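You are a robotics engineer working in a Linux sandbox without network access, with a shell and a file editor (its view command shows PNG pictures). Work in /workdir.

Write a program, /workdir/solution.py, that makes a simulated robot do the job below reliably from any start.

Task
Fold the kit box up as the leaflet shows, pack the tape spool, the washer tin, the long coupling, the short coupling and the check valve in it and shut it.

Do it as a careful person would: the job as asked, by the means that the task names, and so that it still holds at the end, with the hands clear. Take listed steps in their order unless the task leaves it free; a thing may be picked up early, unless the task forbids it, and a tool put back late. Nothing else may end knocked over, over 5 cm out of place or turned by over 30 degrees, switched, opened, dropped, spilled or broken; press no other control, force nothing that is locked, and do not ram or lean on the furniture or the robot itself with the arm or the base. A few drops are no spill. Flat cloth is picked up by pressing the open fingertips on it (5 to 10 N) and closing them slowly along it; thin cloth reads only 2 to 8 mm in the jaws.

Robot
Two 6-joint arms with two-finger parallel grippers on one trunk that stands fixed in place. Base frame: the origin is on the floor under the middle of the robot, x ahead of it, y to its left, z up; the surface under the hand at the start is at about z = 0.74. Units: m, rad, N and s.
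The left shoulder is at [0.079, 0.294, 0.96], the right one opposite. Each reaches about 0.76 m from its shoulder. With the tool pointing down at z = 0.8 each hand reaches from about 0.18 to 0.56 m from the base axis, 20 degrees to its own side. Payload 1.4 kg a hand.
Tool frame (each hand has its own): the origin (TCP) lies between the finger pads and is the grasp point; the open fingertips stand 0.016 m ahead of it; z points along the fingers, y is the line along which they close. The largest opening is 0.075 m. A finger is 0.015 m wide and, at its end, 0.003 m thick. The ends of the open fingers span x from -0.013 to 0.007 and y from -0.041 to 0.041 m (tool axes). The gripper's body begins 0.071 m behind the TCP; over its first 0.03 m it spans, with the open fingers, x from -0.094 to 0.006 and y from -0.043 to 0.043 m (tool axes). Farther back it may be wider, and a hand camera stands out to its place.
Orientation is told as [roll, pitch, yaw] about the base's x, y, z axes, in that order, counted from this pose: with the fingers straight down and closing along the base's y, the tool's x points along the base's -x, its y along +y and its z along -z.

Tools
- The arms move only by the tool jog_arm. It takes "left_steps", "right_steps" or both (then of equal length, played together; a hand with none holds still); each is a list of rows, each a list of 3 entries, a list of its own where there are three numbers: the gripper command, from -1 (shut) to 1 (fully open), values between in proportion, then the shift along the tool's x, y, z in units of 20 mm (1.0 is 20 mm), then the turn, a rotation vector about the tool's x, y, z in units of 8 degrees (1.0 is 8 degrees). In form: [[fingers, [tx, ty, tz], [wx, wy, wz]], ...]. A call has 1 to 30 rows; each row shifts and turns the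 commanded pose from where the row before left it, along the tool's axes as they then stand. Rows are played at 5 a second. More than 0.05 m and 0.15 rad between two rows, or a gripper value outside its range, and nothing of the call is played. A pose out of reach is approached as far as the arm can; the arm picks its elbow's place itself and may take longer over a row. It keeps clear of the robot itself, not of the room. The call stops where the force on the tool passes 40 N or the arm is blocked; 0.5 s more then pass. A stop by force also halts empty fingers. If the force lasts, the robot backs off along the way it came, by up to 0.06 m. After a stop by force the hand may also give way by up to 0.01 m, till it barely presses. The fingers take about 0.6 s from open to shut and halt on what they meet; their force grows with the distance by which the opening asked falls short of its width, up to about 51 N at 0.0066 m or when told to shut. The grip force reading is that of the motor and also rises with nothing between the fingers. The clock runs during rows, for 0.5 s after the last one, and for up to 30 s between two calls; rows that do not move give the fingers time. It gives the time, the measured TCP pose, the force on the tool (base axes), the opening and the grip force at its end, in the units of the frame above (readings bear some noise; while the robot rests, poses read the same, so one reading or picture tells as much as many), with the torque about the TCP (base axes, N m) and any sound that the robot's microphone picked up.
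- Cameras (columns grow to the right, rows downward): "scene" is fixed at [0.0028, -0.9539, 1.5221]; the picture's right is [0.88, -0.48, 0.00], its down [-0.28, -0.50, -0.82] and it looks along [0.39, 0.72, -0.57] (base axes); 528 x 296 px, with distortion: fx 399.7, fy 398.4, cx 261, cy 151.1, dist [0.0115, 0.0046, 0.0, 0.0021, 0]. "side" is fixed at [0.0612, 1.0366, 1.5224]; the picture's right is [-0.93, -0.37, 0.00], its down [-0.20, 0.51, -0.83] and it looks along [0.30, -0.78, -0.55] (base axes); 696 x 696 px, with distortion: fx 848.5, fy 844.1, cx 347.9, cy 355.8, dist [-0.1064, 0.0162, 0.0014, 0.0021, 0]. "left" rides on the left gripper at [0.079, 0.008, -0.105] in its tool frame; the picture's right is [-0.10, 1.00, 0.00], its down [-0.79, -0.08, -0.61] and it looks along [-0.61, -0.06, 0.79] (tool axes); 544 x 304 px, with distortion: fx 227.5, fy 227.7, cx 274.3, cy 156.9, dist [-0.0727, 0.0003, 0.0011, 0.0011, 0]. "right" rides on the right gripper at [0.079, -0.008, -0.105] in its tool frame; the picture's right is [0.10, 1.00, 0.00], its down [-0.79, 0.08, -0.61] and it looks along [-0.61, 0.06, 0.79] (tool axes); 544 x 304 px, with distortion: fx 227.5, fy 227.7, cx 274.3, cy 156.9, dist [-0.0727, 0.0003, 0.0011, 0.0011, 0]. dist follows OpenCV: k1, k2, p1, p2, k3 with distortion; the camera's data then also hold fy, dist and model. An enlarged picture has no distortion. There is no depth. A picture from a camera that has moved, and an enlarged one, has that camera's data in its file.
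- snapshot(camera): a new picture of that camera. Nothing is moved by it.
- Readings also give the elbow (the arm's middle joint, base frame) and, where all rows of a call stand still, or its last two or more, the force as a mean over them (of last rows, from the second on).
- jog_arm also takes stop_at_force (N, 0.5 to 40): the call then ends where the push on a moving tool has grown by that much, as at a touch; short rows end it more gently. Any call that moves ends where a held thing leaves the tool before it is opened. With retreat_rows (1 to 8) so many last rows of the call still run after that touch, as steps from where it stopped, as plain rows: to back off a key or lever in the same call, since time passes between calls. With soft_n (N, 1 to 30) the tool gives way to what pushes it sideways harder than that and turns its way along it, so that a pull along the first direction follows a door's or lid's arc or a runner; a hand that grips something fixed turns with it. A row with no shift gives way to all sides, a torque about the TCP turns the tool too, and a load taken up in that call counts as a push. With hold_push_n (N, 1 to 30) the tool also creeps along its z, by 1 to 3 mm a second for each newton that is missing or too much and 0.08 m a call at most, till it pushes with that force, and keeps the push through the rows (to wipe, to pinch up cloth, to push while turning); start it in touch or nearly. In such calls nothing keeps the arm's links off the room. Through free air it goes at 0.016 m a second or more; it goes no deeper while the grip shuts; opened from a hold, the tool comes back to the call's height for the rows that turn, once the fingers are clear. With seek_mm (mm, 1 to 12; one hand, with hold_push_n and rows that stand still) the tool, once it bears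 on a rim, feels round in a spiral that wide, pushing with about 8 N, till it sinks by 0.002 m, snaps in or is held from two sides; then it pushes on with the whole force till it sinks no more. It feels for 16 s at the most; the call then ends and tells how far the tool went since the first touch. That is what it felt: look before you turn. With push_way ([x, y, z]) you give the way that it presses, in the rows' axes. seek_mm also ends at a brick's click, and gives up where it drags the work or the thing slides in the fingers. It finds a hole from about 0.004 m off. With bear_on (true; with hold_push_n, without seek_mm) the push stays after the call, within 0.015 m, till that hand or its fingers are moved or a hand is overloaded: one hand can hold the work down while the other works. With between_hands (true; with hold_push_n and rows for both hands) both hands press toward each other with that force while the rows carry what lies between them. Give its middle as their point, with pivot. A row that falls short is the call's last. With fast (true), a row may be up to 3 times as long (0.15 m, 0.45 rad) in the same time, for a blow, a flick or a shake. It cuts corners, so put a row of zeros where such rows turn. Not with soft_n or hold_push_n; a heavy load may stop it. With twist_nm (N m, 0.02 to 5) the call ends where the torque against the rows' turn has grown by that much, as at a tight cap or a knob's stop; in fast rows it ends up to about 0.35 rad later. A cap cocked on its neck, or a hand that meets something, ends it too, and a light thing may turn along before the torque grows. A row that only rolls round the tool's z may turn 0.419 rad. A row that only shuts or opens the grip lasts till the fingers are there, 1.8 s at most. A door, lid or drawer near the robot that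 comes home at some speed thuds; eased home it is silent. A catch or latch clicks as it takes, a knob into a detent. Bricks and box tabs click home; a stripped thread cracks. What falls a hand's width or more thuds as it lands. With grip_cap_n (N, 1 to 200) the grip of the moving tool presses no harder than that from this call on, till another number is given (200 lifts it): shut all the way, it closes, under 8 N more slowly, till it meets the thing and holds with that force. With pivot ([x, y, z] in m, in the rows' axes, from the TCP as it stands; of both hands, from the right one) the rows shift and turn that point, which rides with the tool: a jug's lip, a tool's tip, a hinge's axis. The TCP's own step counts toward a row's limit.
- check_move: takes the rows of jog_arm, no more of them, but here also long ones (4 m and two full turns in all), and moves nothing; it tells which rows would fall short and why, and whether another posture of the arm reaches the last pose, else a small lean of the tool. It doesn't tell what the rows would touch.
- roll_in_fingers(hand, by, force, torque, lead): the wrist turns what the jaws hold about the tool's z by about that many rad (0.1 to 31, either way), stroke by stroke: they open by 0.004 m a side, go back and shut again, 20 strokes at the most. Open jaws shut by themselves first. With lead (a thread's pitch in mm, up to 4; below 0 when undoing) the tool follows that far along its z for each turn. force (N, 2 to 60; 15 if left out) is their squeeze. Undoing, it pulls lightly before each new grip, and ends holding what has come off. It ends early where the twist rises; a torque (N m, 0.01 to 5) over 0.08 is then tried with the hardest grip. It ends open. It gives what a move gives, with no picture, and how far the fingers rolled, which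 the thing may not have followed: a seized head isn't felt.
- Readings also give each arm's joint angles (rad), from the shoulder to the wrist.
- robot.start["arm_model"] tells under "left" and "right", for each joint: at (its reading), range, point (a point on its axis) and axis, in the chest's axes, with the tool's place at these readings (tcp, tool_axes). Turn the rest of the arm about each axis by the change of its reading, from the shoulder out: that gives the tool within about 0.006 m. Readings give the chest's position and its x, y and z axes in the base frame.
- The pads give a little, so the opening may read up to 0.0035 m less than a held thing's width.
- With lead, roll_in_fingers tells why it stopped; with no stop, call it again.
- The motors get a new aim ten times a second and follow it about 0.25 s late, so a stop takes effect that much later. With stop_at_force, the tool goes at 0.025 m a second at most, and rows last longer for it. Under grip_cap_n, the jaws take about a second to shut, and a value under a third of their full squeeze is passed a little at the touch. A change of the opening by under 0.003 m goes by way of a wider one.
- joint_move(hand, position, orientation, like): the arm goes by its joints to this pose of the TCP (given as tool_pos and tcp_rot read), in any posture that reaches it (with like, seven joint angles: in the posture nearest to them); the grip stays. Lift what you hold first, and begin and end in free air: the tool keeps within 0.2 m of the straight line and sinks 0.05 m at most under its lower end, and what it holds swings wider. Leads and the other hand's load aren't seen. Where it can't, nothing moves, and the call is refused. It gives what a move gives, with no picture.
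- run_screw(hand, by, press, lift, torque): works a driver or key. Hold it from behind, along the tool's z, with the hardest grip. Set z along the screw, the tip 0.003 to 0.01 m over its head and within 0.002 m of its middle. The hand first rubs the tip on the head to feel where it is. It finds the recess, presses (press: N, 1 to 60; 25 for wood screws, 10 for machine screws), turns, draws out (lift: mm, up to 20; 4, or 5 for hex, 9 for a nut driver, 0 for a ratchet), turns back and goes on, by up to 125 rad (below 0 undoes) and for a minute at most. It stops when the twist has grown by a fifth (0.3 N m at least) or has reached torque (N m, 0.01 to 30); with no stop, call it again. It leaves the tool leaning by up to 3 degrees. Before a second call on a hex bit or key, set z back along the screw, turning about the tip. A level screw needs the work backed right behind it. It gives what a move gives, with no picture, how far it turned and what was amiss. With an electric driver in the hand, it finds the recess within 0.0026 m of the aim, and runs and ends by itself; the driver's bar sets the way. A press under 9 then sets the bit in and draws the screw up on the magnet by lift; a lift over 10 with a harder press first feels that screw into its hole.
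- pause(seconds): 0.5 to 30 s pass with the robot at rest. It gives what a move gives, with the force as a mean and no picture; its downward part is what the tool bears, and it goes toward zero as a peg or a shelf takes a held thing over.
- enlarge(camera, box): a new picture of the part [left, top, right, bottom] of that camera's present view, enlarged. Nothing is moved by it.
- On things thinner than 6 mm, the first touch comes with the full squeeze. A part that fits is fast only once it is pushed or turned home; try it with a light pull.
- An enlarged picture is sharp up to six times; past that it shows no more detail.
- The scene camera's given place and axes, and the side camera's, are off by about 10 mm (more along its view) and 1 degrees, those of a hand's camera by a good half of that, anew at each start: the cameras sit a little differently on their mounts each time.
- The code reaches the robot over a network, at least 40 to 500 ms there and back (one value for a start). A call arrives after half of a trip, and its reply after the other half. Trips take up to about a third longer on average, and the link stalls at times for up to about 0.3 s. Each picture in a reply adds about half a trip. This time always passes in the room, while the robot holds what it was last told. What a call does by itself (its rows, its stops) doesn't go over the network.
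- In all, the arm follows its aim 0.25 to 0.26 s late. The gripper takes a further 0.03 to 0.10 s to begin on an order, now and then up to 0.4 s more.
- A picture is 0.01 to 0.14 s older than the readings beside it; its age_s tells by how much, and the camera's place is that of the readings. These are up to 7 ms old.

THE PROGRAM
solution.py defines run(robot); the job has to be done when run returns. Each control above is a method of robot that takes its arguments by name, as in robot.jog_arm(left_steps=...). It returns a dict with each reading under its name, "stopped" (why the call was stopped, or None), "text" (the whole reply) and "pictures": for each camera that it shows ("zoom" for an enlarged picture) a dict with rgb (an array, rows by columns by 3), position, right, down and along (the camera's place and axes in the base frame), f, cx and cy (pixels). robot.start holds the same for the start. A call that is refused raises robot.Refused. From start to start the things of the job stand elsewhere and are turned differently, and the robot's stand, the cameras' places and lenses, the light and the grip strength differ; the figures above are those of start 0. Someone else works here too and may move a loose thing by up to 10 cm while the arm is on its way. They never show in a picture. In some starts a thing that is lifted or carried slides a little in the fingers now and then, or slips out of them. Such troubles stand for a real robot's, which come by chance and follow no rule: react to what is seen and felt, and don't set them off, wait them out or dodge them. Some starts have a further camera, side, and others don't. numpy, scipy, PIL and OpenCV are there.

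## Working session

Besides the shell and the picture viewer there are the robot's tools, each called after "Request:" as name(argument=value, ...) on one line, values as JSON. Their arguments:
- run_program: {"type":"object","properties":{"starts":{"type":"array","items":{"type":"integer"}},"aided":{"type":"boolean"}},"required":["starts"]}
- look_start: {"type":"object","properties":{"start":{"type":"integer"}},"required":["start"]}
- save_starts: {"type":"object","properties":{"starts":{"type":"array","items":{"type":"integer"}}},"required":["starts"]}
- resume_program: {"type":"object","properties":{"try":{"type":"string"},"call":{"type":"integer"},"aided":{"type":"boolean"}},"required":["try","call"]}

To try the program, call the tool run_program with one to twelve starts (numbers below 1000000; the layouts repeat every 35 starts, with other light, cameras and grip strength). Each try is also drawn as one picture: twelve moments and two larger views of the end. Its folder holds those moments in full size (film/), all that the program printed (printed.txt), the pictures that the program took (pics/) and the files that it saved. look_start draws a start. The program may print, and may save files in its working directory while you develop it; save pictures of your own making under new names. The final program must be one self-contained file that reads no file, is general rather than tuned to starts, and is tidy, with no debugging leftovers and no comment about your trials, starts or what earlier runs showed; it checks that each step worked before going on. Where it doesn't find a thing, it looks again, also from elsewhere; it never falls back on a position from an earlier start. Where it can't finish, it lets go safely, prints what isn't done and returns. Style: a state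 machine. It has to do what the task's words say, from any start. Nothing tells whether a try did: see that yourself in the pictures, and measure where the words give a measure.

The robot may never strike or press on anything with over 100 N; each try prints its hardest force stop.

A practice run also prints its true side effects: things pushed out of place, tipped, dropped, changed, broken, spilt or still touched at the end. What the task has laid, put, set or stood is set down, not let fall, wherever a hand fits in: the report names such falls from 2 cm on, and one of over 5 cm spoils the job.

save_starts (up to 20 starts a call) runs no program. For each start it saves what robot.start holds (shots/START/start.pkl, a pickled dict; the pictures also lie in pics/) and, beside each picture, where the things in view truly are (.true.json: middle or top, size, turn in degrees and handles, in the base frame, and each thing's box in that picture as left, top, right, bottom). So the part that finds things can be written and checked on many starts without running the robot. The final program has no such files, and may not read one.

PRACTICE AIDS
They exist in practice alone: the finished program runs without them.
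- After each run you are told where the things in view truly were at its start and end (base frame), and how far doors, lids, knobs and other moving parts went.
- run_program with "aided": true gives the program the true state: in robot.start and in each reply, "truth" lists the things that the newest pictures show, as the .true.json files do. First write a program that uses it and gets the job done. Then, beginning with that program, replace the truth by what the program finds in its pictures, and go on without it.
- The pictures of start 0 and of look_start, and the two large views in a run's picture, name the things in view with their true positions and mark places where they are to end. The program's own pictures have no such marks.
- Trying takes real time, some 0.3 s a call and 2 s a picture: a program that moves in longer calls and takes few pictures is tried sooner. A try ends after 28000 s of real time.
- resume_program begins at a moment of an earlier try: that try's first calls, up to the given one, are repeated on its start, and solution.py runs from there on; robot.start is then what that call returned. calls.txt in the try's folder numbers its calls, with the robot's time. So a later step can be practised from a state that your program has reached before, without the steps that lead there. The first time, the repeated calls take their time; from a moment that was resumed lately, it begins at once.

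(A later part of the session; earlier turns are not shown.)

```bash
cd /workdir; ls; ls dev dev/src; wc dev/src/*; cat dev/src/1_motion.py
```

```text
dev
pics
runs
shots
solution.py
start0
dev:
build.py
cal.py
drift.py
dry.py
e1.py
e10.py
e11.py
e12.py
e13.py
e14.py
e15.py
e16.py
e17.py
e18.py
e19.py
e2.py
e20.py
e3.py
e4.py
e5.py
e6.py
e7.py
e8.py
e9.py
end.py
hand.py
last.sh
lay.py
lg.py
lib0.py
lib1.py
lib2.py
mk.py
off.py
offs.py
p.py
rk.py
src
src_064
util.py

dev/src:
1_motion.py
2_vision.py
2b_parts.py
3_job.py
4_states.py
9_dev.py
   483   2455  21472 dev/src/1_motion.py
   348   2095  17397 dev/src/2_vision.py
   183   1117   9721 dev/src/2b_parts.py
   760   4621  40933 dev/src/3_job.py
   232   1002   9803 dev/src/4_states.py
    78    653   5008 dev/src/9_dev.py
  2084  11943 104334 total
"""Fold the kit box, pack the five parts in it and shut it.

Lengths are in mm, angles in degrees unless they belong to joints, forces in N.
World axes are those of the robot's base, with z = 0 on the table top.
"""
import contextlib
import copy
import enum
import itertools
import re

import cv2
import numpy as np
from scipy.ndimage import map_coordinates
from scipy.spatial import cKDTree
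from scipy.spatial.distance import cdist
from scipy.spatial.transform import Rotation

TABLE_HEIGHT = 740.0
UP = np.array([0.0, 0.0, 1.0])


class Setback(Exception):
    """A step went wrong; it may be tried again."""


class Dropped(Setback):
    """The carried part has left the fingers."""


# ---------------------------------------------------------------- geometry

def cos_sin(angle):
    return np.cos(np.radians(angle)), np.sin(np.radians(angle))


def wrap(angle):
    return (angle + 180) % 360 - 180


def rotation(vector):
    """Rotation matrix of a rotation vector in radians."""
    return cv2.Rodrigues(np.asarray(vector, float))[0]


def rotation_vector(matrix):
    return Rotation.from_matrix(matrix).as_rotvec()


def spin(axis, angle):
    return rotation(np.radians(angle) * np.asarray(axis, float))


def pose(position=(0, 0, 0), axes=np.eye(3)):
    result = np.eye(4)
    result[:3, :3] = axes
    result[:3, 3] = position
    return result


def inverse(transform):
    axes = transform[:3, :3].T
    return pose(-axes @ transform[:3, 3], axes)


def apply(transform, points):
    return np.asarray(points, float) @ transform[:3, :3].T + transform[:3, 3]


def about(point, axis, angle):
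    """A turn about the line through a point."""
    axes = spin(axis, angle)
    return pose(point - axes @ point, axes)


def nudge(six):
    """The transform of a shift (three values) and a rotation vector (three more)."""
    return pose(six[:3], rotation(six[3:]))


def difference(first, second):
    """The six values whose nudge leads from one pose to another."""
    step = inverse(first) @ second
    return np.r_[step[:3, 3], rotation_vector(step[:3, :3])]


def straight(first, second, stride, twist):
    """Poses after the first up to the second, at most stride mm and twist rad apart."""
    six = difference(first, second)
    count = int(np.ceil(max(np.linalg.norm(six[:3]) / stride, np.linalg.norm(six[3:]) / twist, 1)))
    return [first @ nudge(six * (i + 1) / count) for i in range(count)]


def from_base(position):
    return 1000 * np.asarray(position, float) - TABLE_HEIGHT * UP


def camera_pose(raw):
    axes = np.transpose([raw["right"], raw["down"], raw["along"]])
    return pose(from_base(raw["position"]), rotation(rotation_vector(axes)))


# ---------------------------------------------------------------- the hand

TOOL_DOWN = np.diag([-1.0, 1.0, -1.0])
TIP = (-1.5, 0, 16)
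FULL_OPENING = 75.0
FULL_GRIP = 200
TRUNK_FRONT = 178
TRUNK = np.array(list(itertools.product((0, 168), (-350, 350), (60, 160))), float)


def attitude(yaw, lean=0, tilt=0):
    """Tool axes. Lean moves the wrist toward the camera's side, tilt toward the tool's +y."""
    return spin(UP, yaw) @ TOOL_DOWN @ spin((1, 0, 0), tilt) @ spin((0, -1, 0), lean)


def hand_hulls(opening):
    """Convex pieces of the hand in tool axes; the camera comes last."""
    sections = [(-9, 3, 16), (-24, 7, -8), (-55, 17, -42), (-94, 23, -62), (-94, 23, -75)]
    hulls = [[(x, side * (opening / 2 + y), z) for back, thickness, z in pair
              for x in (back, 6) for y in (0, thickness)]
             for side in (1, -1) for pair in zip(sections, sections[1:])]
    for block in (((-84, 6), (-50, 50), (-90, -71)), ((-73, -15), (-29, 29), (-195, -90)),
                  ((-15, 79), (-8, 8), (-133, -112)), ((69, 102), (-20, 20), (-130, -97))):
        hulls.append(list(itertools.product(*block)))
    return [np.array(hull, float) for hull in hulls]


def clear_of_trunk(tool):
    """The pose, shifted ahead as far as it takes to keep the hand off the robot's trunk."""
    nearest = apply(tool, np.vstack(hand_hulls(40)))[:, 0].min()
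    return pose((max(0, TRUNK_FRONT + 4 - nearest), 0, 0)) @ tool


class Aim:
    """A wanted tool pose, the wrench to exert there, and the opening (None keeps it)."""

    def __init__(self, tool, wrench=np.zeros(6), opening=None):
        self.tool, self.wrench, self.opening = tool, wrench, opening


class Frame:
    """Axes on the table. With mirror -1, y is reversed and all aims come out mirrored."""

    def __init__(self, x=0.0, y=0.0, yaw=0.0, mirror=1):
        self.x, self.y, self.yaw, self.mirror = x, y, yaw, mirror

    @property
    def transform(self):
        return pose((self.x, self.y, 0), spin(UP, self.yaw) * (1, self.mirror, 1))

    def world(self, points):
        return apply(self.transform, points)

    def local(self, points):
        return apply(inverse(self.transform), points)

    def aim(self, point, axes, by=TIP, force=(0, 0, 0), force_at=None, torque=(0, 0, 0),
            opening=None):
        """Put the tool's point `by` on `point`; axes is a matrix or (yaw, lean, tilt)."""
        own, flip = self.transform[:3, :3], np.array([1, self.mirror, 1])
        axes = own @ (attitude(*axes) if np.ndim(axes) == 1 else axes) * flip
        force = own @ force
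        lever = axes @ (flip * (by if force_at is None else force_at)) / 1000
        wrench = np.r_[force, np.cross(lever, force) + self.mirror * own @ torque]
        return Aim(pose(self.world(point) - axes @ (flip * by), axes), wrench, opening)


# ---------------------------------------------------------------- the arms

JOINTS = [0, 1, 3, 4, 5, 6]
STIFFNESS = np.array([80.0, 80, 80, 10, 10, 10])                # N m per rad
FRICTION_LAG = np.array([6, 6.5, 6.5, 21, 18, 16]) / 1000       # rad
LOADED_LAG = np.array([0, 2.1, 2.3, 3, 3, 0]) / 1000            # rad per N m borne
DROOP = np.array([0, -0.42, 0, -3, 0, 0]) / 1000                # rad per N m of weight
FLEX = np.array([0, 0.5, 1, 6, 9, 0]) / 1000                    # the same, unseen by the motors
BACKLASH = np.array([2, 1.5, 0.5, 1.5, 3, 2]) / 1000            # rad
ROW_UNITS = np.repeat([20, np.radians(8)], 3)


class Arm:
    """Kinematics, calibration and command state of one soft arm."""

    def __init__(self, name, start):
        model = start["arm_model"][name]
        chest = from_base(start["chest position"]).round()
        self.name = name
        self.side = 1 if name == "left" else -1
        self.zero = np.array(model["at"])[JOINTS]
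        self.limits = np.array(model["range"])[JOINTS]
        self.points = 1000 * np.array(model["point"])[JOINTS] + chest
        self.axes = np.array(model["axis"])[JOINTS]
        self.axes /= np.linalg.norm(self.axes, axis=1)[:, None]
        self.tool_at_zero = pose(1000 * np.array(model["tcp"]) + chest,
                                 rotation(rotation_vector(np.transpose(model["tool_axes"]))))
        self.offsets = np.zeros(6)          # true minus read joint angles
        self.footing = np.eye(4)            # true place of the whole arm
        self.heading = np.zeros(6)          # the way that each joint last turned
        self.longest_lead = np.array([0.116, 0.35])     # of the command over the tool, m and rad
        self.adrift = False                 # after a stop, the command is known only roughly
        self.read(start)
        self.stated_mount = inverse(self.reported) @ camera_pose(start["pictures"][name])
        self.mount = self.stated_mount      # of the camera on the hand
        self.opening = self.gap
        self.resume()

    def forward(self, joints):
        """Tool pose, Jacobian (m and rad) and joint points."""
        turned, shifted, axes, points = np.eye(3), np.zeros(3), [], []
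        for axis, point, angle in zip(self.axes, self.points, joints - self.zero):
            axes.append(turned @ axis)
            points.append(turned @ point + shifted)
            turned = turned @ rotation(axis * angle)
            shifted = points[-1] - turned @ point
        tool = pose(shifted, turned) @ self.tool_at_zero
        axes, points = np.array(axes), np.array(points)
        return tool, np.vstack([np.cross(axes, tool[:3, 3] - points).T / 1000, axes.T]), points

    def solve(self, tool, joints=None):
        """Joint angles nearest to a tool pose, and whether they reach it."""
        if joints is None:
            wrist = apply(tool, (-44, 0, -190)) - self.points[0]
            azimuth = np.arctan2(wrist[1], wrist[0])
            yaw = np.arctan2(-tool[1, 0] - tool[0, 1], tool[1, 1] - tool[0, 0])
            roll = np.radians(wrap(np.degrees(yaw - azimuth)))
            joints = np.array([-self.side * azimuth, 0.6, 1.6, 0.8, 1.57, self.side * roll])
        for _ in range(25):
            reached, jacobian, _ = self.forward(joints)
            miss = np.r_[(tool - reached)[:3, 3] / 1000,
                         rotation_vector(tool[:3, :3] @ reached[:3, :3].T)]
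            if np.abs(miss).max() < 1e-6:
                break
            step = np.linalg.solve(jacobian.T @ jacobian + 1e-5 * np.eye(6), jacobian.T @ miss)
            joints = np.clip(joints + step / max(1, np.abs(step).max() / 0.3), *self.limits.T)
        return joints, np.abs(miss).max() < 2e-3

    def leeway(self, aim):
        """How far (rad) the joints stay from their limits; below 0 if the aim can't be taken."""
        joints, reached = self.readings_for(aim.tool)
        hand = apply(aim.tool, np.vstack(hand_hulls(aim.opening or 0)))
        if not reached or hand[hand[:, 2] < 200, 0].min(initial=np.inf) < TRUNK_FRONT:
            return -1
        return min((joints - self.limits[:, 0] - (0, 0, 0.3, 0, 0, 0)).min(),
                   (self.limits[:, 1] - joints).min())

    def weight(self, joints):
        """Torque of gravity on each joint."""
        tool, jacobian, points = self.forward(joints)
        masses = [0, 1.4, 1.0, 0.45, 0.4, 0.7]
        centres = np.vstack([(points[:4] + points[1:5]) / 2, points[5], apply(tool, (-40, 0, -95))])
        moments = [masses[i:] @ (centres[i:] - points[i]) for i in range(6)]
        return (jacobian[3:].T * np.cross(moments, -0.00981 * UP)).sum(axis=1)

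    def misreading(self, joints):
        return self.offsets + FLEX * self.weight(joints)

    def true_pose(self, joints):
        """Where the tool truly is when the motors read these angles."""
        return self.footing @ self.forward(joints + self.misreading(joints))[0]

    def readings_for(self, tool, near=None):
        """The readings at which the tool truly has a pose, and whether it can."""
        tool = inverse(self.footing) @ tool
        near = self.solve(tool)[0] if near is None else near
        misreading = self.misreading(near)
        joints, reached = self.solve(tool, near + misreading)
        return joints - misreading, reached

    def read(self, reply):
        """Take in the readings of a reply."""
        turned = Rotation.from_euler("xyz", reply[self.name + "_tcp_rot"]).as_matrix()
        self.joints = np.array(reply[self.name + "_joint angles"])[JOINTS]
        self.report(pose(from_base(reply[self.name + "_tool_pos"]), turned @ TOOL_DOWN))
        self.gap = 1000 * reply[self.name + "_opening"]
        self.squeeze = reply[self.name + "_gripper_force"]

    def report(self, reported):
        """Work out the true tool pose from the one that the motors report."""
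        self.reported = reported
        self.joints = self.solve(reported, self.joints)[0] - BACKLASH * self.heading
        self.tool = self.true_pose(self.joints)

    def resume(self):
        """Go on from the measured pose, as the controller does after a stop."""
        self.command = self.reported
        self.wrench, self.trim = np.zeros(6), np.zeros(6)
        self.wanted = self.joints

    @property
    def target(self):
        """The true pose that was last aimed at."""
        return self.true_pose(self.wanted)

    def lead(self, joints, wrench):
        """How far the command must lead the joints to beat friction and exert a wrench."""
        jacobian, weight = self.forward(joints)[1], self.weight(joints)
        torque = jacobian.T @ wrench
        give = np.linalg.norm((jacobian @ (torque / STIFFNESS)).reshape(2, 3), axis=1)
        torque /= max(1, *give / self.longest_lead)
        lag = FRICTION_LAG + LOADED_LAG * np.abs(weight - torque)
        return (lag + BACKLASH) * self.heading + self.trim + DROOP * weight + torque / STIFFNESS

    def steer(self, way, least):
        """Note which joints are to turn by more than `least`, and which way."""
        heading = np.where(np.abs(way) > least, np.sign(way), self.heading)
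        self.trim, self.heading = self.trim * (heading == self.heading), heading

    def plan(self, aims, stride, twist):
        """Commands (pose, opening), one a row, that take the tool through the aims."""
        rows, command = [], self.command
        for aim in aims:
            path = straight(self.target, aim.tool, stride, twist)
            if aim.opening is not None:
                self.opening = aim.opening
            for tool, wrench in zip(path, np.linspace(self.wrench, aim.wrench, len(path) + 1)[1:]):
                joints, reached = self.readings_for(tool, self.wanted)
                if not reached:
                    raise Setback(f"the {self.name} hand can't reach {tool[:3, 3].round()}")
                self.steer(joints - self.wanted, 3e-4)
                stops = [(joints, wrench)] if rows else [(self.wanted, self.wrench), (joints, wrench)]
                for self.wanted, self.wrench in stops:
                    ahead = self.forward(np.clip(self.wanted + self.lead(self.wanted, self.wrench),
                                                 *(self.limits + (0.025, -0.025)).T))[0]
                    rows += [(step, self.opening) for step in straight(command, ahead, 45, 0.14)]
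                    command = ahead
        return rows + rows[-1:]


class Driver:
    """Plays planned moves on the robot and keeps both arms' readings current."""

    def __init__(self, robot, obstacles):
        self.robot = robot
        self.obstacles = obstacles          # gives points on all that stands on the table
        self.arms = [Arm(name, robot.start) for name in ("left", "right")]
        self.clicks = 0

    def other(self, arm):
        return self.arms[arm is self.arms[0]]

    def call(self, control, **arguments):
        try:
            reply = getattr(self.robot, control)(**arguments)
        except self.robot.Refused as refusal:
            raise Setback(f"{control} was refused: {refusal}") from None
        self.clicks += sum(line.count("click") for line in reply["text"].split("\n")
                           if "heard" in line)
        return reply

    def move(self, ways, stride=20, twist=None, grip=None, carrying=False):
        """Take each arm through its list of aims; stride and twist are per row."""
        twist = twist or min(0.1, stride / 125)
        before = {arm: dict(vars(arm)) for arm in ways}
        try:
            plans = {arm: arm.plan(aims, stride, twist) for arm, aims in ways.items()}
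        except Setback:
            for arm in ways:
                vars(arm).update(before[arm])
            raise
        stops = 0
        while any(plans.values()):
            count = min(30, max(map(len, plans.values())))
            row = self.play(plans, count, grip)
            if row is None:
                plans = {arm: rows[count:] or rows[:0] for arm, rows in plans.items()}
                continue
            stops += 1
            if carrying or stops > 3:
                for arm in self.arms:
                    arm.resume()
                raise (Dropped if carrying else Setback)("a move was stopped")
            plans = self.rejoin(plans, row)

    def play(self, plans, count, grip):
        """Play the first rows of the plans; returns the row of a stop, or None.

        The rows are rounded here, so that the command is tracked just as the controller sums it.
        """
        arguments = {} if grip is None else {"grip_cap_n": grip}
        commands = {arm: [arm.command] for arm in plans}
        for arm, rows in plans.items():
            steps = []
            for command, opening in (rows + (rows[-1:] or [(arm.command, arm.opening)]) * count)[:count]:
                six = (difference(commands[arm][-1], command) / ROW_UNITS).round(2)
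                commands[arm].append(commands[arm][-1] @ nudge(six * ROW_UNITS))
                steps.append([float(np.clip(2 * opening / FULL_OPENING - 1, -1, 1)),
                              *six.reshape(2, 3).tolist()])
            arguments[arm.name + "_steps"] = steps
        reply = self.call("jog_arm", **arguments)
        for arm in self.arms:
            arm.read(reply)
        if reply["stopped"]:
            stop = re.search(r"stopped in row (\d+)", reply["text"])
            for arm in self.arms:
                arm.adrift = True
            for arm in plans:
                arm.command = commands[arm][-1]
                if "blocked" in reply["stopped"]:
                    arm.longest_lead = 0.98 * arm.longest_lead
            return int(stop[1]) if stop else count
        short = re.search(r"out of reach.*?row (\d+)", reply["text"])
        for arm in plans:
            arm.command = commands[arm][int(short[1]) if short else -1]
            arm.adrift |= bool(short)
        if short:
            raise Setback("a move fell short")
        return None

    def anchor(self, arm):
        """In free air, give the controller an uncertain command anew, as an absolute pose."""
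        if not arm.adrift:
            return
        arm.adrift = False
        reply = self.call(
            "joint_move", hand=arm.name, like=np.insert(arm.joints, 2, 0).tolist(),
            position=((arm.command[:3, 3] + TABLE_HEIGHT * UP) / 1000).tolist(),
            orientation=Rotation.from_matrix(arm.command[:3, :3] @ TOOL_DOWN).as_euler("xyz").tolist())
        arm.read(reply)

    def rejoin(self, plans, row):
        """A stop slackens both arms: plans that lead back to their commands and go on."""
        rests, joins = {}, {}
        for arm in self.arms:
            rows = plans.get(arm) or [(arm.command, arm.opening)]
            rests[arm] = rows[min(row, len(rows) - 1):]
            arm.command = arm.reported
            joins[arm] = straight(arm.command, rests[arm][0][0], 30, 0.1)
        count = max(map(len, joins.values()))
        return {arm: [(command, rests[arm][0][1]) for command in
                      [arm.command] * (count - len(joins[arm])) + joins[arm]] + rests[arm]
                for arm in self.arms}

    def go(self, arm, *aims, **manner):
        self.move({arm: aims}, **manner)

    def settle(self, arm):
        """In free air, adjust the command until the fingertips are where they were sent."""
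        for _ in range(4):
            if np.linalg.norm(apply(arm.tool, TIP) - apply(arm.target, TIP)) < 1.5:
                return
            miss = arm.wanted - arm.joints
            miss *= np.abs(miss) > np.array([2, 2, 2, 4, 5, 10]) / 1000
            arm.trim = arm.trim + np.clip(0.8 * miss, -0.012, 0.012)
            arm.steer(miss, 0)
            self.go(arm, Aim(arm.target))

    def lifts(self, tools, opening):
        """How far to raise each pose of a path so that it clears all obstacles in one arch."""
        points, corners, lifts = self.obstacles(), np.vstack(hand_hulls(opening)), []
        for hand in (apply(tool, corners) for tool in tools):
            beside = cdist(hand[:, :2], points[:, :2]) < 48
            lifts.append((points[:, 2] + 22 - hand[:, 2:])[beside].max(initial=0))
        return np.minimum(np.maximum.accumulate(lifts), np.maximum.accumulate(lifts[::-1])[::-1])

    def travel(self, arm, aim):
        """Swing through free air by way of the joints, no lower than the lower end."""
        last, reached = arm.readings_for(aim.tool)
        if not reached:
            raise Setback(f"the {arm.name} hand can't reach {aim.tool[:3, 3].round()}")
        swing = last - arm.wanted
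        if np.abs(swing).max() < 0.01 and aim.opening == arm.opening:
            return
        rows = max(np.abs(swing).max() / 0.09, np.linalg.norm((aim.tool - arm.target)[:3, 3]) / 28)
        tools = np.array([clear_of_trunk(arm.true_pose(arm.wanted + swing * (1 - np.cos(phase)) / 2))
                          for phase in np.linspace(0, np.pi, int(rows) + 3)[1:-1]])
        tools[:, 2, 3] = tools[:, 2, 3].clip(min(arm.target[2, 3], aim.tool[2, 3]))
        tools[:, 2, 3] += self.lifts(tools, arm.opening if aim.opening is None else aim.opening)
        self.move({arm: [Aim(tool, opening=aim.opening) for tool in tools] + [aim]}, 45, 0.14, FULL_GRIP)

    def photograph(self, arm):
        """A picture from the arm's hand camera."""
        raw = self.call("snapshot", camera=arm.name)["pictures"][arm.name]
        arm.report(camera_pose(raw) @ inverse(arm.stated_mount))
        other = self.other(arm)
        links = other.forward(other.joints)[2]
        cube = np.array(list(itertools.product((-38, 38), repeat=3)))
        blockers = ([apply(arm.tool, hull) for hull in hand_hulls(arm.gap)[:-3]]
                    + [apply(other.tool, hull) for hull in hand_hulls(other.gap)]
                    + [np.vstack([links[i] + cube, links[i + 1] + cube]) for i in (2, 3, 4)]
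                    + [TRUNK])
        return Picture(raw, arm.tool @ arm.mount, blockers)
```

```bash
cd /workdir; cat dev/src/3_job.py | head -420
```

```text
# ---------------------------------------------------------------- looking about

NEAR, FAR = -1, 1
SIDES = [("side", FAR), ("side", NEAR)]
EARS = [("ear", sx, sy) for sy in (-1, 1) for sx in (FAR, NEAR)]
LID_RIMS = [("wing", NEAR), ("wing", FAR), "flap"]
ANY_HEADING = (None, *range(0, 360, 30))
# Fingertip places and attitudes of the left hand; the right hand takes their mirror images.
HOME = (330, 330, 170), (-45,)
OVERVIEW = (300, 260, 230), (0, -3)
TABLE_VIEWS = [((290, 300, 230), (0, -8)), ((400, 130, 210), (-10, 25)),
               ((430, 340, 200), (10, 25)), ((310, 440, 200), (20, -3, -10))]
# Attitudes and distances from which the flat blank is viewed.
BLANK_VIEWS = [(45, 5, 10, 330), (0, -5, -20, 300), (0, 0, 0, 280), (0, 0, 30, 330), (-45, 25, 0, 330),
               (-90, 0, 25, 310), (-100, 25, 0, 330), (-90, 0, -20, 310), (-60, 0, 0, 390)]


class Bench:
    """What is known about the table, the box and the parts, and ways to find it out."""

    def __init__(self, robot):
        self.driver = Driver(robot, self.obstacles)
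        self.parts = list_parts()
        self.box = None
        self.table_edge = None
        self.front = self.rear = None       # the arms on the front wall's and the lid's side
        self.searches = 0
        self.unsure = {}                    # the range of each hinge that the present work may move
        self.mishaps = []                   # angles that it may leave when it fails

    def obstacles(self):
        tops = [(*(part.place + part.extent * np.array(cos_sin(angle))), part.height)
                for part in self.parts if part.place is not None for angle in range(0, 360, 90)]
        return np.vstack([np.zeros((1, 3)), *tops, *([self.box.edges()] if self.box else [])])

    def go_home(self, arm):
        self.driver.travel(arm, Frame(mirror=arm.side).aim(*HOME, opening=0))
        self.driver.anchor(arm)

    def view_table(self, arm):
        """Pictures of the arm's half of the table; each search takes them from other places."""
        shift = np.array([(0, 0, 0), (25, -50, -30), (10, 45, -50)][self.searches % 3])
        for point, axes in TABLE_VIEWS:
            self.driver.travel(arm, Frame(mirror=arm.side).aim(point + shift, axes, opening=0))
            yield self.driver.photograph(arm)

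    def view_blank(self, arm):
        """Pictures of the blank from many sides."""
        frame = Frame(mirror=arm.side)
        for *axes, distance in BLANK_VIEWS:
            spot = self.box.world((0, 60, 0)) if self.box else (430, 0, 0)
            aim = frame.aim(frame.local(spot), axes, opening=0,
                            by=np.array([79 - 0.37 * distance, 0, 0.93 * distance - 105]))
            for _ in range(20):
                if arm.leeway(aim) > 0.12 and apply(aim.tool, np.vstack(hand_hulls(0)))[:, 0].max() < 560:
                    self.driver.travel(arm, aim)
                    yield self.driver.photograph(arm)
                    break
                aim.tool[:3, 3] += 0.12 * (frame.world((340, 150, 150)) - aim.tool[:3, 3])

    def survey(self):
        """Find the blank, calibrate both arms on it, and find the table's edge and the parts."""
        arms, views, shots = self.driver.arms, [], []
        self.box = None
        for arm in sorted(arms, key=lambda arm: -arm.side * arm.tool[1, 3]):
            self.go_home(arm)
        for arm in arms:
            for number, picture in enumerate(itertools.chain(self.view_table(arm), self.view_blank(arm))):
                shots.append((arm, arm.joints, picture, number < len(TABLE_VIEWS)))
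                blank, camera, information, fitting = max(
                    ((blank, *locate_camera(picture, blank)) for blank in search_blank(picture)),
                    key=lambda found: found[-1])
                if fitting > 0.75 and picture.silhouette(blank.solids())[picture.valid].sum() > 9000:
                    self.box = blank
                    views.append((arm, arm.joints, blank, camera, information))
            self.go_home(arm)
        self.searches += 1
        mirror = np.sign(sum(view[2].mirror for view in views))
        views = [view for view in views if view[2].mirror == mirror]
        if not views:
            raise Setback("the flat box isn't in sight")
        self.box, misfits, correction = calibrate(arms, views)
        log('misfits', round(correction, 1), [view[0].name[0] for view in views].count('l'), len(views), np.sort(misfits)[-4:])
        agreeing = [view[0] for view, misfit in zip(views, misfits) if misfit < 4]
        if min(map(agreeing.count, arms)) < 4 or correction > 3.5 + self.searches:
            raise Setback("the views of the flat box disagree")
        self.rear, self.front = arms[::self.box.mirror]
        for arm, joints, picture, _ in shots:
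            picture.camera = arm.true_pose(joints) @ arm.mount
        self.table_edge = find_table_edge([shot[2] for shot in shots])
        self.note_parts([shot[2] for shot in shots if shot[3]], self.parts, (None,))

    def note_parts(self, pictures, parts, headings):
        """Record where the pictures show the parts."""
        taken = [part.place for part in self.parts if part not in parts and part.place is not None]
        found = find_parts(pictures, parts, headings, taken)
        for part in parts:
            part.place, part.heading = found.get(part, (None, None))

    def find_lost_parts(self):
        """Search the table, half by half, until the place of every part is known."""
        for headings in ((None,), ANY_HEADING, ANY_HEADING):
            for arm in self.driver.arms:
                lost = [part for part in self.parts if part.place is None]
                if not lost:
                    return
                self.go_home(self.driver.other(arm))
                self.note_parts(list(self.view_table(arm)), lost, headings)
            self.searches += 1
        lost = [part.name for part in self.parts if part.place is None]
        if lost:
            raise Setback("not found: " + ", ".join(lost))

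    def take_station(self, arm):
        """Hover where the arm's camera sees its end of the box."""
        box = self.box
        if abs(box.yaw) > 12 or abs(box.y * box.mirror + 70) > 130:
            aim = Frame(mirror=arm.side).aim(*OVERVIEW, opening=0)
        else:
            frame = Frame(np.clip(box.x, 340, 410), box.y, 0, box.mirror)
            aim = (frame.aim((-10, -125, 200), (80,), opening=0) if arm is self.front
                   else frame.aim((-10, 285, 215), (-80,), opening=0))
        self.driver.travel(arm, aim)
        self.driver.anchor(arm)

    def look(self):
        """Measure the box with both cameras; if it isn't as expected, also from elsewhere."""
        for arm in sorted(self.driver.arms, key=lambda arm: arm.side * arm.tool[1, 3]):
            self.take_station(arm)
        pictures = [self.driver.photograph(arm) for arm in self.driver.arms]
        if self.measure(pictures, 0, 0.7):
            return
        for arm in self.driver.arms:
            self.driver.travel(arm, Frame(mirror=arm.side).aim(*OVERVIEW, opening=0))
        pictures += [self.driver.photograph(arm) for arm in self.driver.arms]
        if not self.measure(pictures, 120, 0.45):
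            raise Setback("the box doesn't look as it should")

    def measure(self, pictures, radius, least_fit):
        guesses = [self.box.bent(angles) for angles in ({}, *self.mishaps)]
        box, _ = max((search_box(pictures, guess, self.unsure, radius) for guess in guesses),
                     key=lambda found: found[1])
        box, fitting = fit_box(pictures, box, [name for name in HINGES if box.angles[name]])
        box = box.bent({name: max(low, box.angles[name]) for name, (low, _) in self.unsure.items()})
        note_fit(pictures, box, fitting)
        if fitting > least_fit:
            self.box = box
        return fitting > least_fit

    def glance(self, arm):
        """Refine the box's place as seen by a hand that is about to work on it."""
        picture = self.driver.photograph(arm)
        box, fitting = fit_box([picture], self.box, [], leeway=1.5)
        note_fit([picture], box, fitting)
        if fitting < 0.4:
            raise Setback("the box has moved")
        self.box = box


# ---------------------------------------------------------------- folding

class Folder(Bench):
    """The hand movements that fold the box. Places are given in the box's axes."""

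    def slim(self, arm, lean=10, tilt=26):
        """An attitude that leaves the other hand the most room."""
        return (10, lean, -tilt) if arm is self.front else (-10, lean, tilt)

    def on_panel(self, panel, point, fingers, across, lean=0, **details):
        """An aim with the fingers in a panel's plane, one on each side of it."""
        z, x = np.r_[fingers, 0], np.r_[across, 0]
        axes = panel[:3, :3] @ np.c_[x, np.cross(z, x), z] @ spin((0, -1, 0), lean)
        return self.box.aim(apply(panel, (*point, CARD / 2)), axes, **details)

    def felt(self, arm, point=TIP):
        """Where a point of the tool has got to, in the box's axes."""
        return self.box.local(apply(arm.tool, np.multiply(point, (1, self.box.mirror, 1))))

    def require_card(self, arm, what):
        if not 1 < arm.gap < 6:
            raise Setback(f"the {what} isn't in the fingers")

    @contextlib.contextmanager
    def holding_down(self, arm, spot, push):
        """Pin the box to the table with one hand's fingertips."""
        def aim(height, force=0):
            return box.aim((*spot, height), self.slim(arm), force=(0, 0, -force), opening=0)

        box = self.box
        self.driver.travel(arm, aim(90))
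        self.driver.go(arm, aim(10))
        self.driver.go(arm, aim(3), aim(1, push / 2), aim(0, push), stride=4)
        yield
        self.driver.go(arm, aim(2, 6), aim(6), aim(100))

    def usual_place(self, y):
        """The box's x, y and yaw for most work; y is counted toward the lid's side."""
        return np.array([np.clip(self.table_edge + 92, 385, 398), y * self.box.mirror, 0.0])

    def bring(self, y, least_x=0, most_x=np.inf, tolerance=15):
        """Slide the box square to the robot, to a y counted toward the lid's side."""
        goal = self.usual_place(y)
        goal[0] = np.clip(goal[0], least_x + 6, most_x - 6)
        for attempt in range(6):
            box = self.box
            if (np.abs(goal - (box.x, box.y, box.yaw)) < np.array([13, tolerance, 5]) * (1 + attempt / 4)).all() \
                    and least_x <= box.x <= most_x:
                return
            if box.angles["side", NEAR] > 60:
                self.carry_by_wall(goal)
            else:
                self.drag(goal)
            self.look()
        raise Setback("the box won't slide into place")

    def drag(self, goal):
        """Slide the flat blank toward a goal (x, y, yaw) under one fingertip of each hand."""
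        def stage(share):
            moved = box.changed([], start + share * (goal - start))
            moved.x -= max(0, far_side(moved) - farthest)
            return moved

        def far_side(blank):
            return np.vstack(blank.solids())[:, 0].max()

        def fingertip(arm, share, height=0, push=0, sliding=False):
            spot, axes = touches[arm]
            point = stage(share).world((*spot, height))
            way = (stage(share + 0.01).world((*spot, height)) - point) * (1, box.mirror, 1)
            force = push * (0.5 * sliding * way / (np.linalg.norm(way) + 0.02) - UP)
            return level.aim(level.local(point), axes, force=force, opening=0)

        def options(arm, share):
            for spot in itertools.product((0, -55, 55), (-160, -100, -30, 40, 100, 170, 240)):
                points = [stage(part).world((*spot, 30)) for part in (0, share)]
                if min(point[0] for point in points) > self.table_edge + 25:
                    for axes in (self.slim(arm, *slant) for slant in ((8, 12), (12, 22), (24, 16), (-5, 15))):
                        if all(arm.leeway(level.aim(level.local(point), axes)) > 0.2 for point in points):
                            yield spot, axes
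                            break

        box, arms = self.box, (self.front, self.rear)
        start, level = np.array([box.x, box.y, box.yaw]), Frame(mirror=box.mirror)
        farthest = max(far_side(box), far_side(box.changed([], goal)))
        for share in (1, 0.5, 0.25):
            pairs = [pair for pair in itertools.product(*(options(arm, share) for arm in arms))
                     if pair[1][0][1] - pair[0][0][1] >= 200]
            if pairs:
                break
        else:
            raise Setback("the blank is out of reach")
        touches = dict(zip(arms, min(pairs, key=lambda pair: np.abs(
            np.array([pair[0][0], pair[1][0]]) - [(0, -40), (0, 180)]).sum())))
        for arm in arms:
            self.driver.travel(arm, fingertip(arm, 0, 40))
        self.driver.move({arm: [fingertip(arm, 0, 8), fingertip(arm, 0, 3), fingertip(arm, 0, 2, 8)]
                          for arm in arms}, 8)
        count = int(np.abs((goal - start) * (1, 1, 3)).max() * share / 7) + 2
        self.driver.move({arm: [fingertip(arm, part, 2, 8, True) for part in np.linspace(0, share, count)]
                          + [fingertip(arm, share, 2, 5), fingertip(arm, share, 4)] for arm in arms})
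        self.box = stage(share)
        self.driver.move({arm: [fingertip(arm, share, 40)] for arm in arms})

    def carry_by_wall(self, goal=None, tipping=0):
        """Grip the near wall and move the box to a goal (x, y, yaw).

        On the way it is tipped about the front (above 0) or back wall's crease, which bends
        that crease against the table.
        """
        def aim(tip=0, height=0, **details):
            crease = about(np.array([0, -np.sign(tipping) * HALF_Y, CARD / 2]), (1, 0, 0), tip)
            return self.on_panel(pose(height * UP) @ crease @ fold(("side", NEAR), 90), (-116, -13), (1, 0),
                                 (0, 1 if arm is self.rear else -1), **details)

        driver, box = self.driver, self.box
        arm = self.rear if tipping < 0 or (not tipping and box.y * box.mirror > 30) else self.front
        self.go_home(driver.other(arm))
        driver.travel(arm, aim(0, 85, opening=50))
        driver.go(arm, aim())
        driver.go(arm, *[aim(opening=0)] * 4)
        self.require_card(arm, "side wall")
        if tipping:
            driver.go(arm, *[aim(tip, force=(0, 0, -3)) for tip in np.linspace(0, tipping, 7)[1:]])
            driver.go(arm, *[aim(tip) for tip in np.linspace(tipping, 0, 5)[1:]])
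        if goal is not None:
            self.box = box.changed([], goal)
            driver.go(arm, aim(), stride=12)
        driver.go(arm, *[aim(opening=35)] * 3, aim(0, 100))

    def crease(self, arm, edge, inward, yaw, lean, opening):
        """Start a fold in a flat panel; returns whether the pinch held to the end.

        One finger stands on the table at the panel's edge, the other pins the card behind the
        crease; they squeeze, and the hand tips over the inner finger.
        """
        def outer(gap):
            return np.array([TIP[0], -sign * gap / 2, TIP[2]])

        def inner(gap):
            return outer(-gap)

        def by_outer(height, tilt=-5, gap=opening, **details):
            return self.box.aim(np.r_[edge, height] - 4 * inward, (yaw, lean, sign * tilt), outer(gap), **details)

        def by_inner(tilt, gap, height=0, push=0, **details):
            return self.box.aim(pivot + height * UP, (yaw, lean, sign * tilt), inner(gap),
                                force=-push * UP, **details)

        driver, inward, push = self.driver, np.r_[inward, 0], 20
        sign = np.sign(attitude(yaw)[:, 1] @ inward)
        driver.travel(arm, by_outer(60, opening=opening))
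        self.glance(arm)
        driver.go(arm, by_outer(22), by_outer(12), by_outer(8))
        driver.settle(arm)
        driver.go(arm, by_outer(0), by_outer(-0.5, force=-push / 2 * UP), by_outer(-1, force=-push * UP), stride=4)
        log('  table', self.felt(arm, outer(opening)))
        if self.felt(arm, outer(opening))[2] < -9:
            self.table_edge = max(self.table_edge, self.box.world((*edge, 0))[0] + 20)
            raise Setback("the finger has missed the table")
        driver.go(arm, *[by_outer(-1, 6 * share - 5, opening - min(15, 30 * share), force=-push * UP,
                                  force_at=(0, sign * (80 * min(share, 0.75) - 33), TIP[2]),
                                  opening=opening - 30 * share) for share in np.arange(1, 10) / 9], grip=16)
        gap = arm.gap
        pivot = self.felt(arm, inner(gap))
        trace = [(round(arm.gap), round(arm.squeeze))]
        for tilt in range(3, 39, 7):
            driver.go(arm, by_inner(tilt, gap, push=push, opening=0), twist=0.04, grip=16 + tilt % 2 * 0.3)
            trace.append((round(arm.gap), round(arm.squeeze)))
            if arm.squeeze < 3:
                break
            pivot, gap = pivot - inward * (gap - arm.gap), arm.gap
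        held = arm.squeeze >= 3
        log('  pinch', edge, held, trace)
        driver.go(arm, by_inner(tilt, gap, push=10, opening=gap + 5), by_inner(tilt, gap + 5, push=4),
                  by_inner(tilt, gap + 5, 10, opening=gap + 15), by_inner(10, gap, 70))
        return held

    def push_over(self, arm, name, along, radius, axes, presses):
        """Push a started panel upright with the shut fingers, then press it over.

        Each press is a list of (angle, force). The panel springs back by about 60 degrees.
        """
        def at_edge(angle, effort=1.0):
            cos, sin = cos_sin(angle)
            rise = max(0, 30 - angle / 3)
            overlap = np.interp(angle, (first, 80), (min(12, width * cos_sin(first)[1] - 2), width - radius))
            push = effort * (2.7 + angle / 70) / cos_sin(90 - angle - rise)[0]
            return self.box.aim(hinge + width * (UP * sin - inward * cos) - UP * overlap - 3 * inward, axes, pad,
                                force=push * (np.array([inward, UP]).T @ cos_sin(rise)))

        def at_face(angle, radius, push=0):
            cos, sin = cos_sin(angle)
            normal = inward * sin + UP * cos
            return self.box.aim(hinge + radius * (UP * sin - inward * cos) - CARD / 2 * normal, axes, pad,
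                                force=push * normal, opening=0)

        def outside(height):
            return self.box.aim(hinge - inward * (width * cos_sin(first)[0] + 14) + UP * height, axes, opening=0)

        def bearing():
            way = self.felt(arm, pad) - hinge
            return np.degrees(np.arctan2(way[2], -way @ inward)), np.hypot(way[2], way @ inward)

        driver, (_, point, axis), first = self.driver, HINGES[name], min(self.box.angles[name], 75)
        width = WALL if name in SIDES else FLAP
        hinge, inward = np.r_[point + along * np.abs(axis), CARD / 2], np.cross(np.r_[axis, 0], UP)
        pad = TIP[0], 3 * np.sign(attitude(*axes)[:, 1] @ inward), TIP[2]
        driver.travel(arm, outside(85))
        driver.go(arm, outside(max(2, width * cos_sin(first)[1] - 12)))
        driver.settle(arm)
        if first < 70:
            driver.go(arm, at_edge(first, 0), at_edge(first, 0.5), at_edge(first), at_edge(first + 5, 1.2),
                      *map(at_edge, np.arange(first + 15, 75, 15)), stride=5)
            for effort in (1, 1.4, 1.8, 2.2):
                driver.go(arm, at_edge(80, effort), stride=8)
                log('  raised', name, bearing())
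                if bearing()[0] > 62:
                    break
            if bearing()[0] < 62 or bearing()[0] > 95:
                driver.go(arm, outside(85))
                return
        for number, press in enumerate(presses):
            if number:
                driver.go(arm, at_face(60, 80), at_face(60, radius))
                driver.settle(arm)
            driver.go(arm, *[at_face(angle, radius, push) for angle, push in press + press[-1:]], stride=10)
            angle, reach = bearing()
            log('  pressed', name, angle, reach)
            if reach > width + 8:       # the fingers have slipped over the edge
                driver.go(arm, Aim(arm.tool, arm.wrench / 3), Aim(arm.tool), at_face(120, 100))
                return
            driver.go(arm, *[at_face(angle, radius - back, push) for angle, back, push in (
                (160, 0, 4), (130, 3, 2), (105, 5, 1), (90, 5, 0), (70, 5, 0)) if angle <= press[-1][0]],
                at_face(70, 90), stride=8)
            radius = min(radius + np.clip(width - 10 - reach, -6, 6) / 2, width - 4)

    def fold_ear(self, arm, name):
        """Grip an ear from above and bend it well past square, twice."""
        def aim(angle, height=0, outward=0, **details):
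            return self.on_panel(pose((sx * outward, 0, height)) @ fold(name, 87, angle),
                                 (sx * 119, sy * (73 + radius)), (-sx, 0), (0, sx * sy), lean, **details)

        driver, (_, sx, sy) = self.driver, name
        lean, radius, first, outward = (15, 36, -15, 5) if sx == FAR else (0, 27, 14, 20)
        if self.box.angles[name] > 20:
            first, outward = self.box.angles[name], 0
        while first < 26 and arm.leeway(aim(first, 55, outward)) < 0.03:
            first, outward = first + 3, outward + 1
        driver.travel(arm, aim(first, 55, outward, opening=72))
        driver.go(arm, aim(first, 0, outward))
        driver.go(arm, aim(first, 0, outward / 2, opening=30), *[aim(first, opening=0)] * 4, grip=30)
        log('  ear gap', arm.gap)
        driver.go(arm, *[aim(angle) for angle in (*range(25, 146, 15), 150, 130, 110, 90, 110, 130, 150)
                         if angle > first])
        self.require_card(arm, "ear")
        driver.go(arm, *[aim(angle) for angle in range(130, 75, -10)], *[aim(80, opening=35)] * 3,
                  aim(80, 55), grip=FULL_GRIP)
        self.box.angles[name] = 78

    def roll_front_wall(self):
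```

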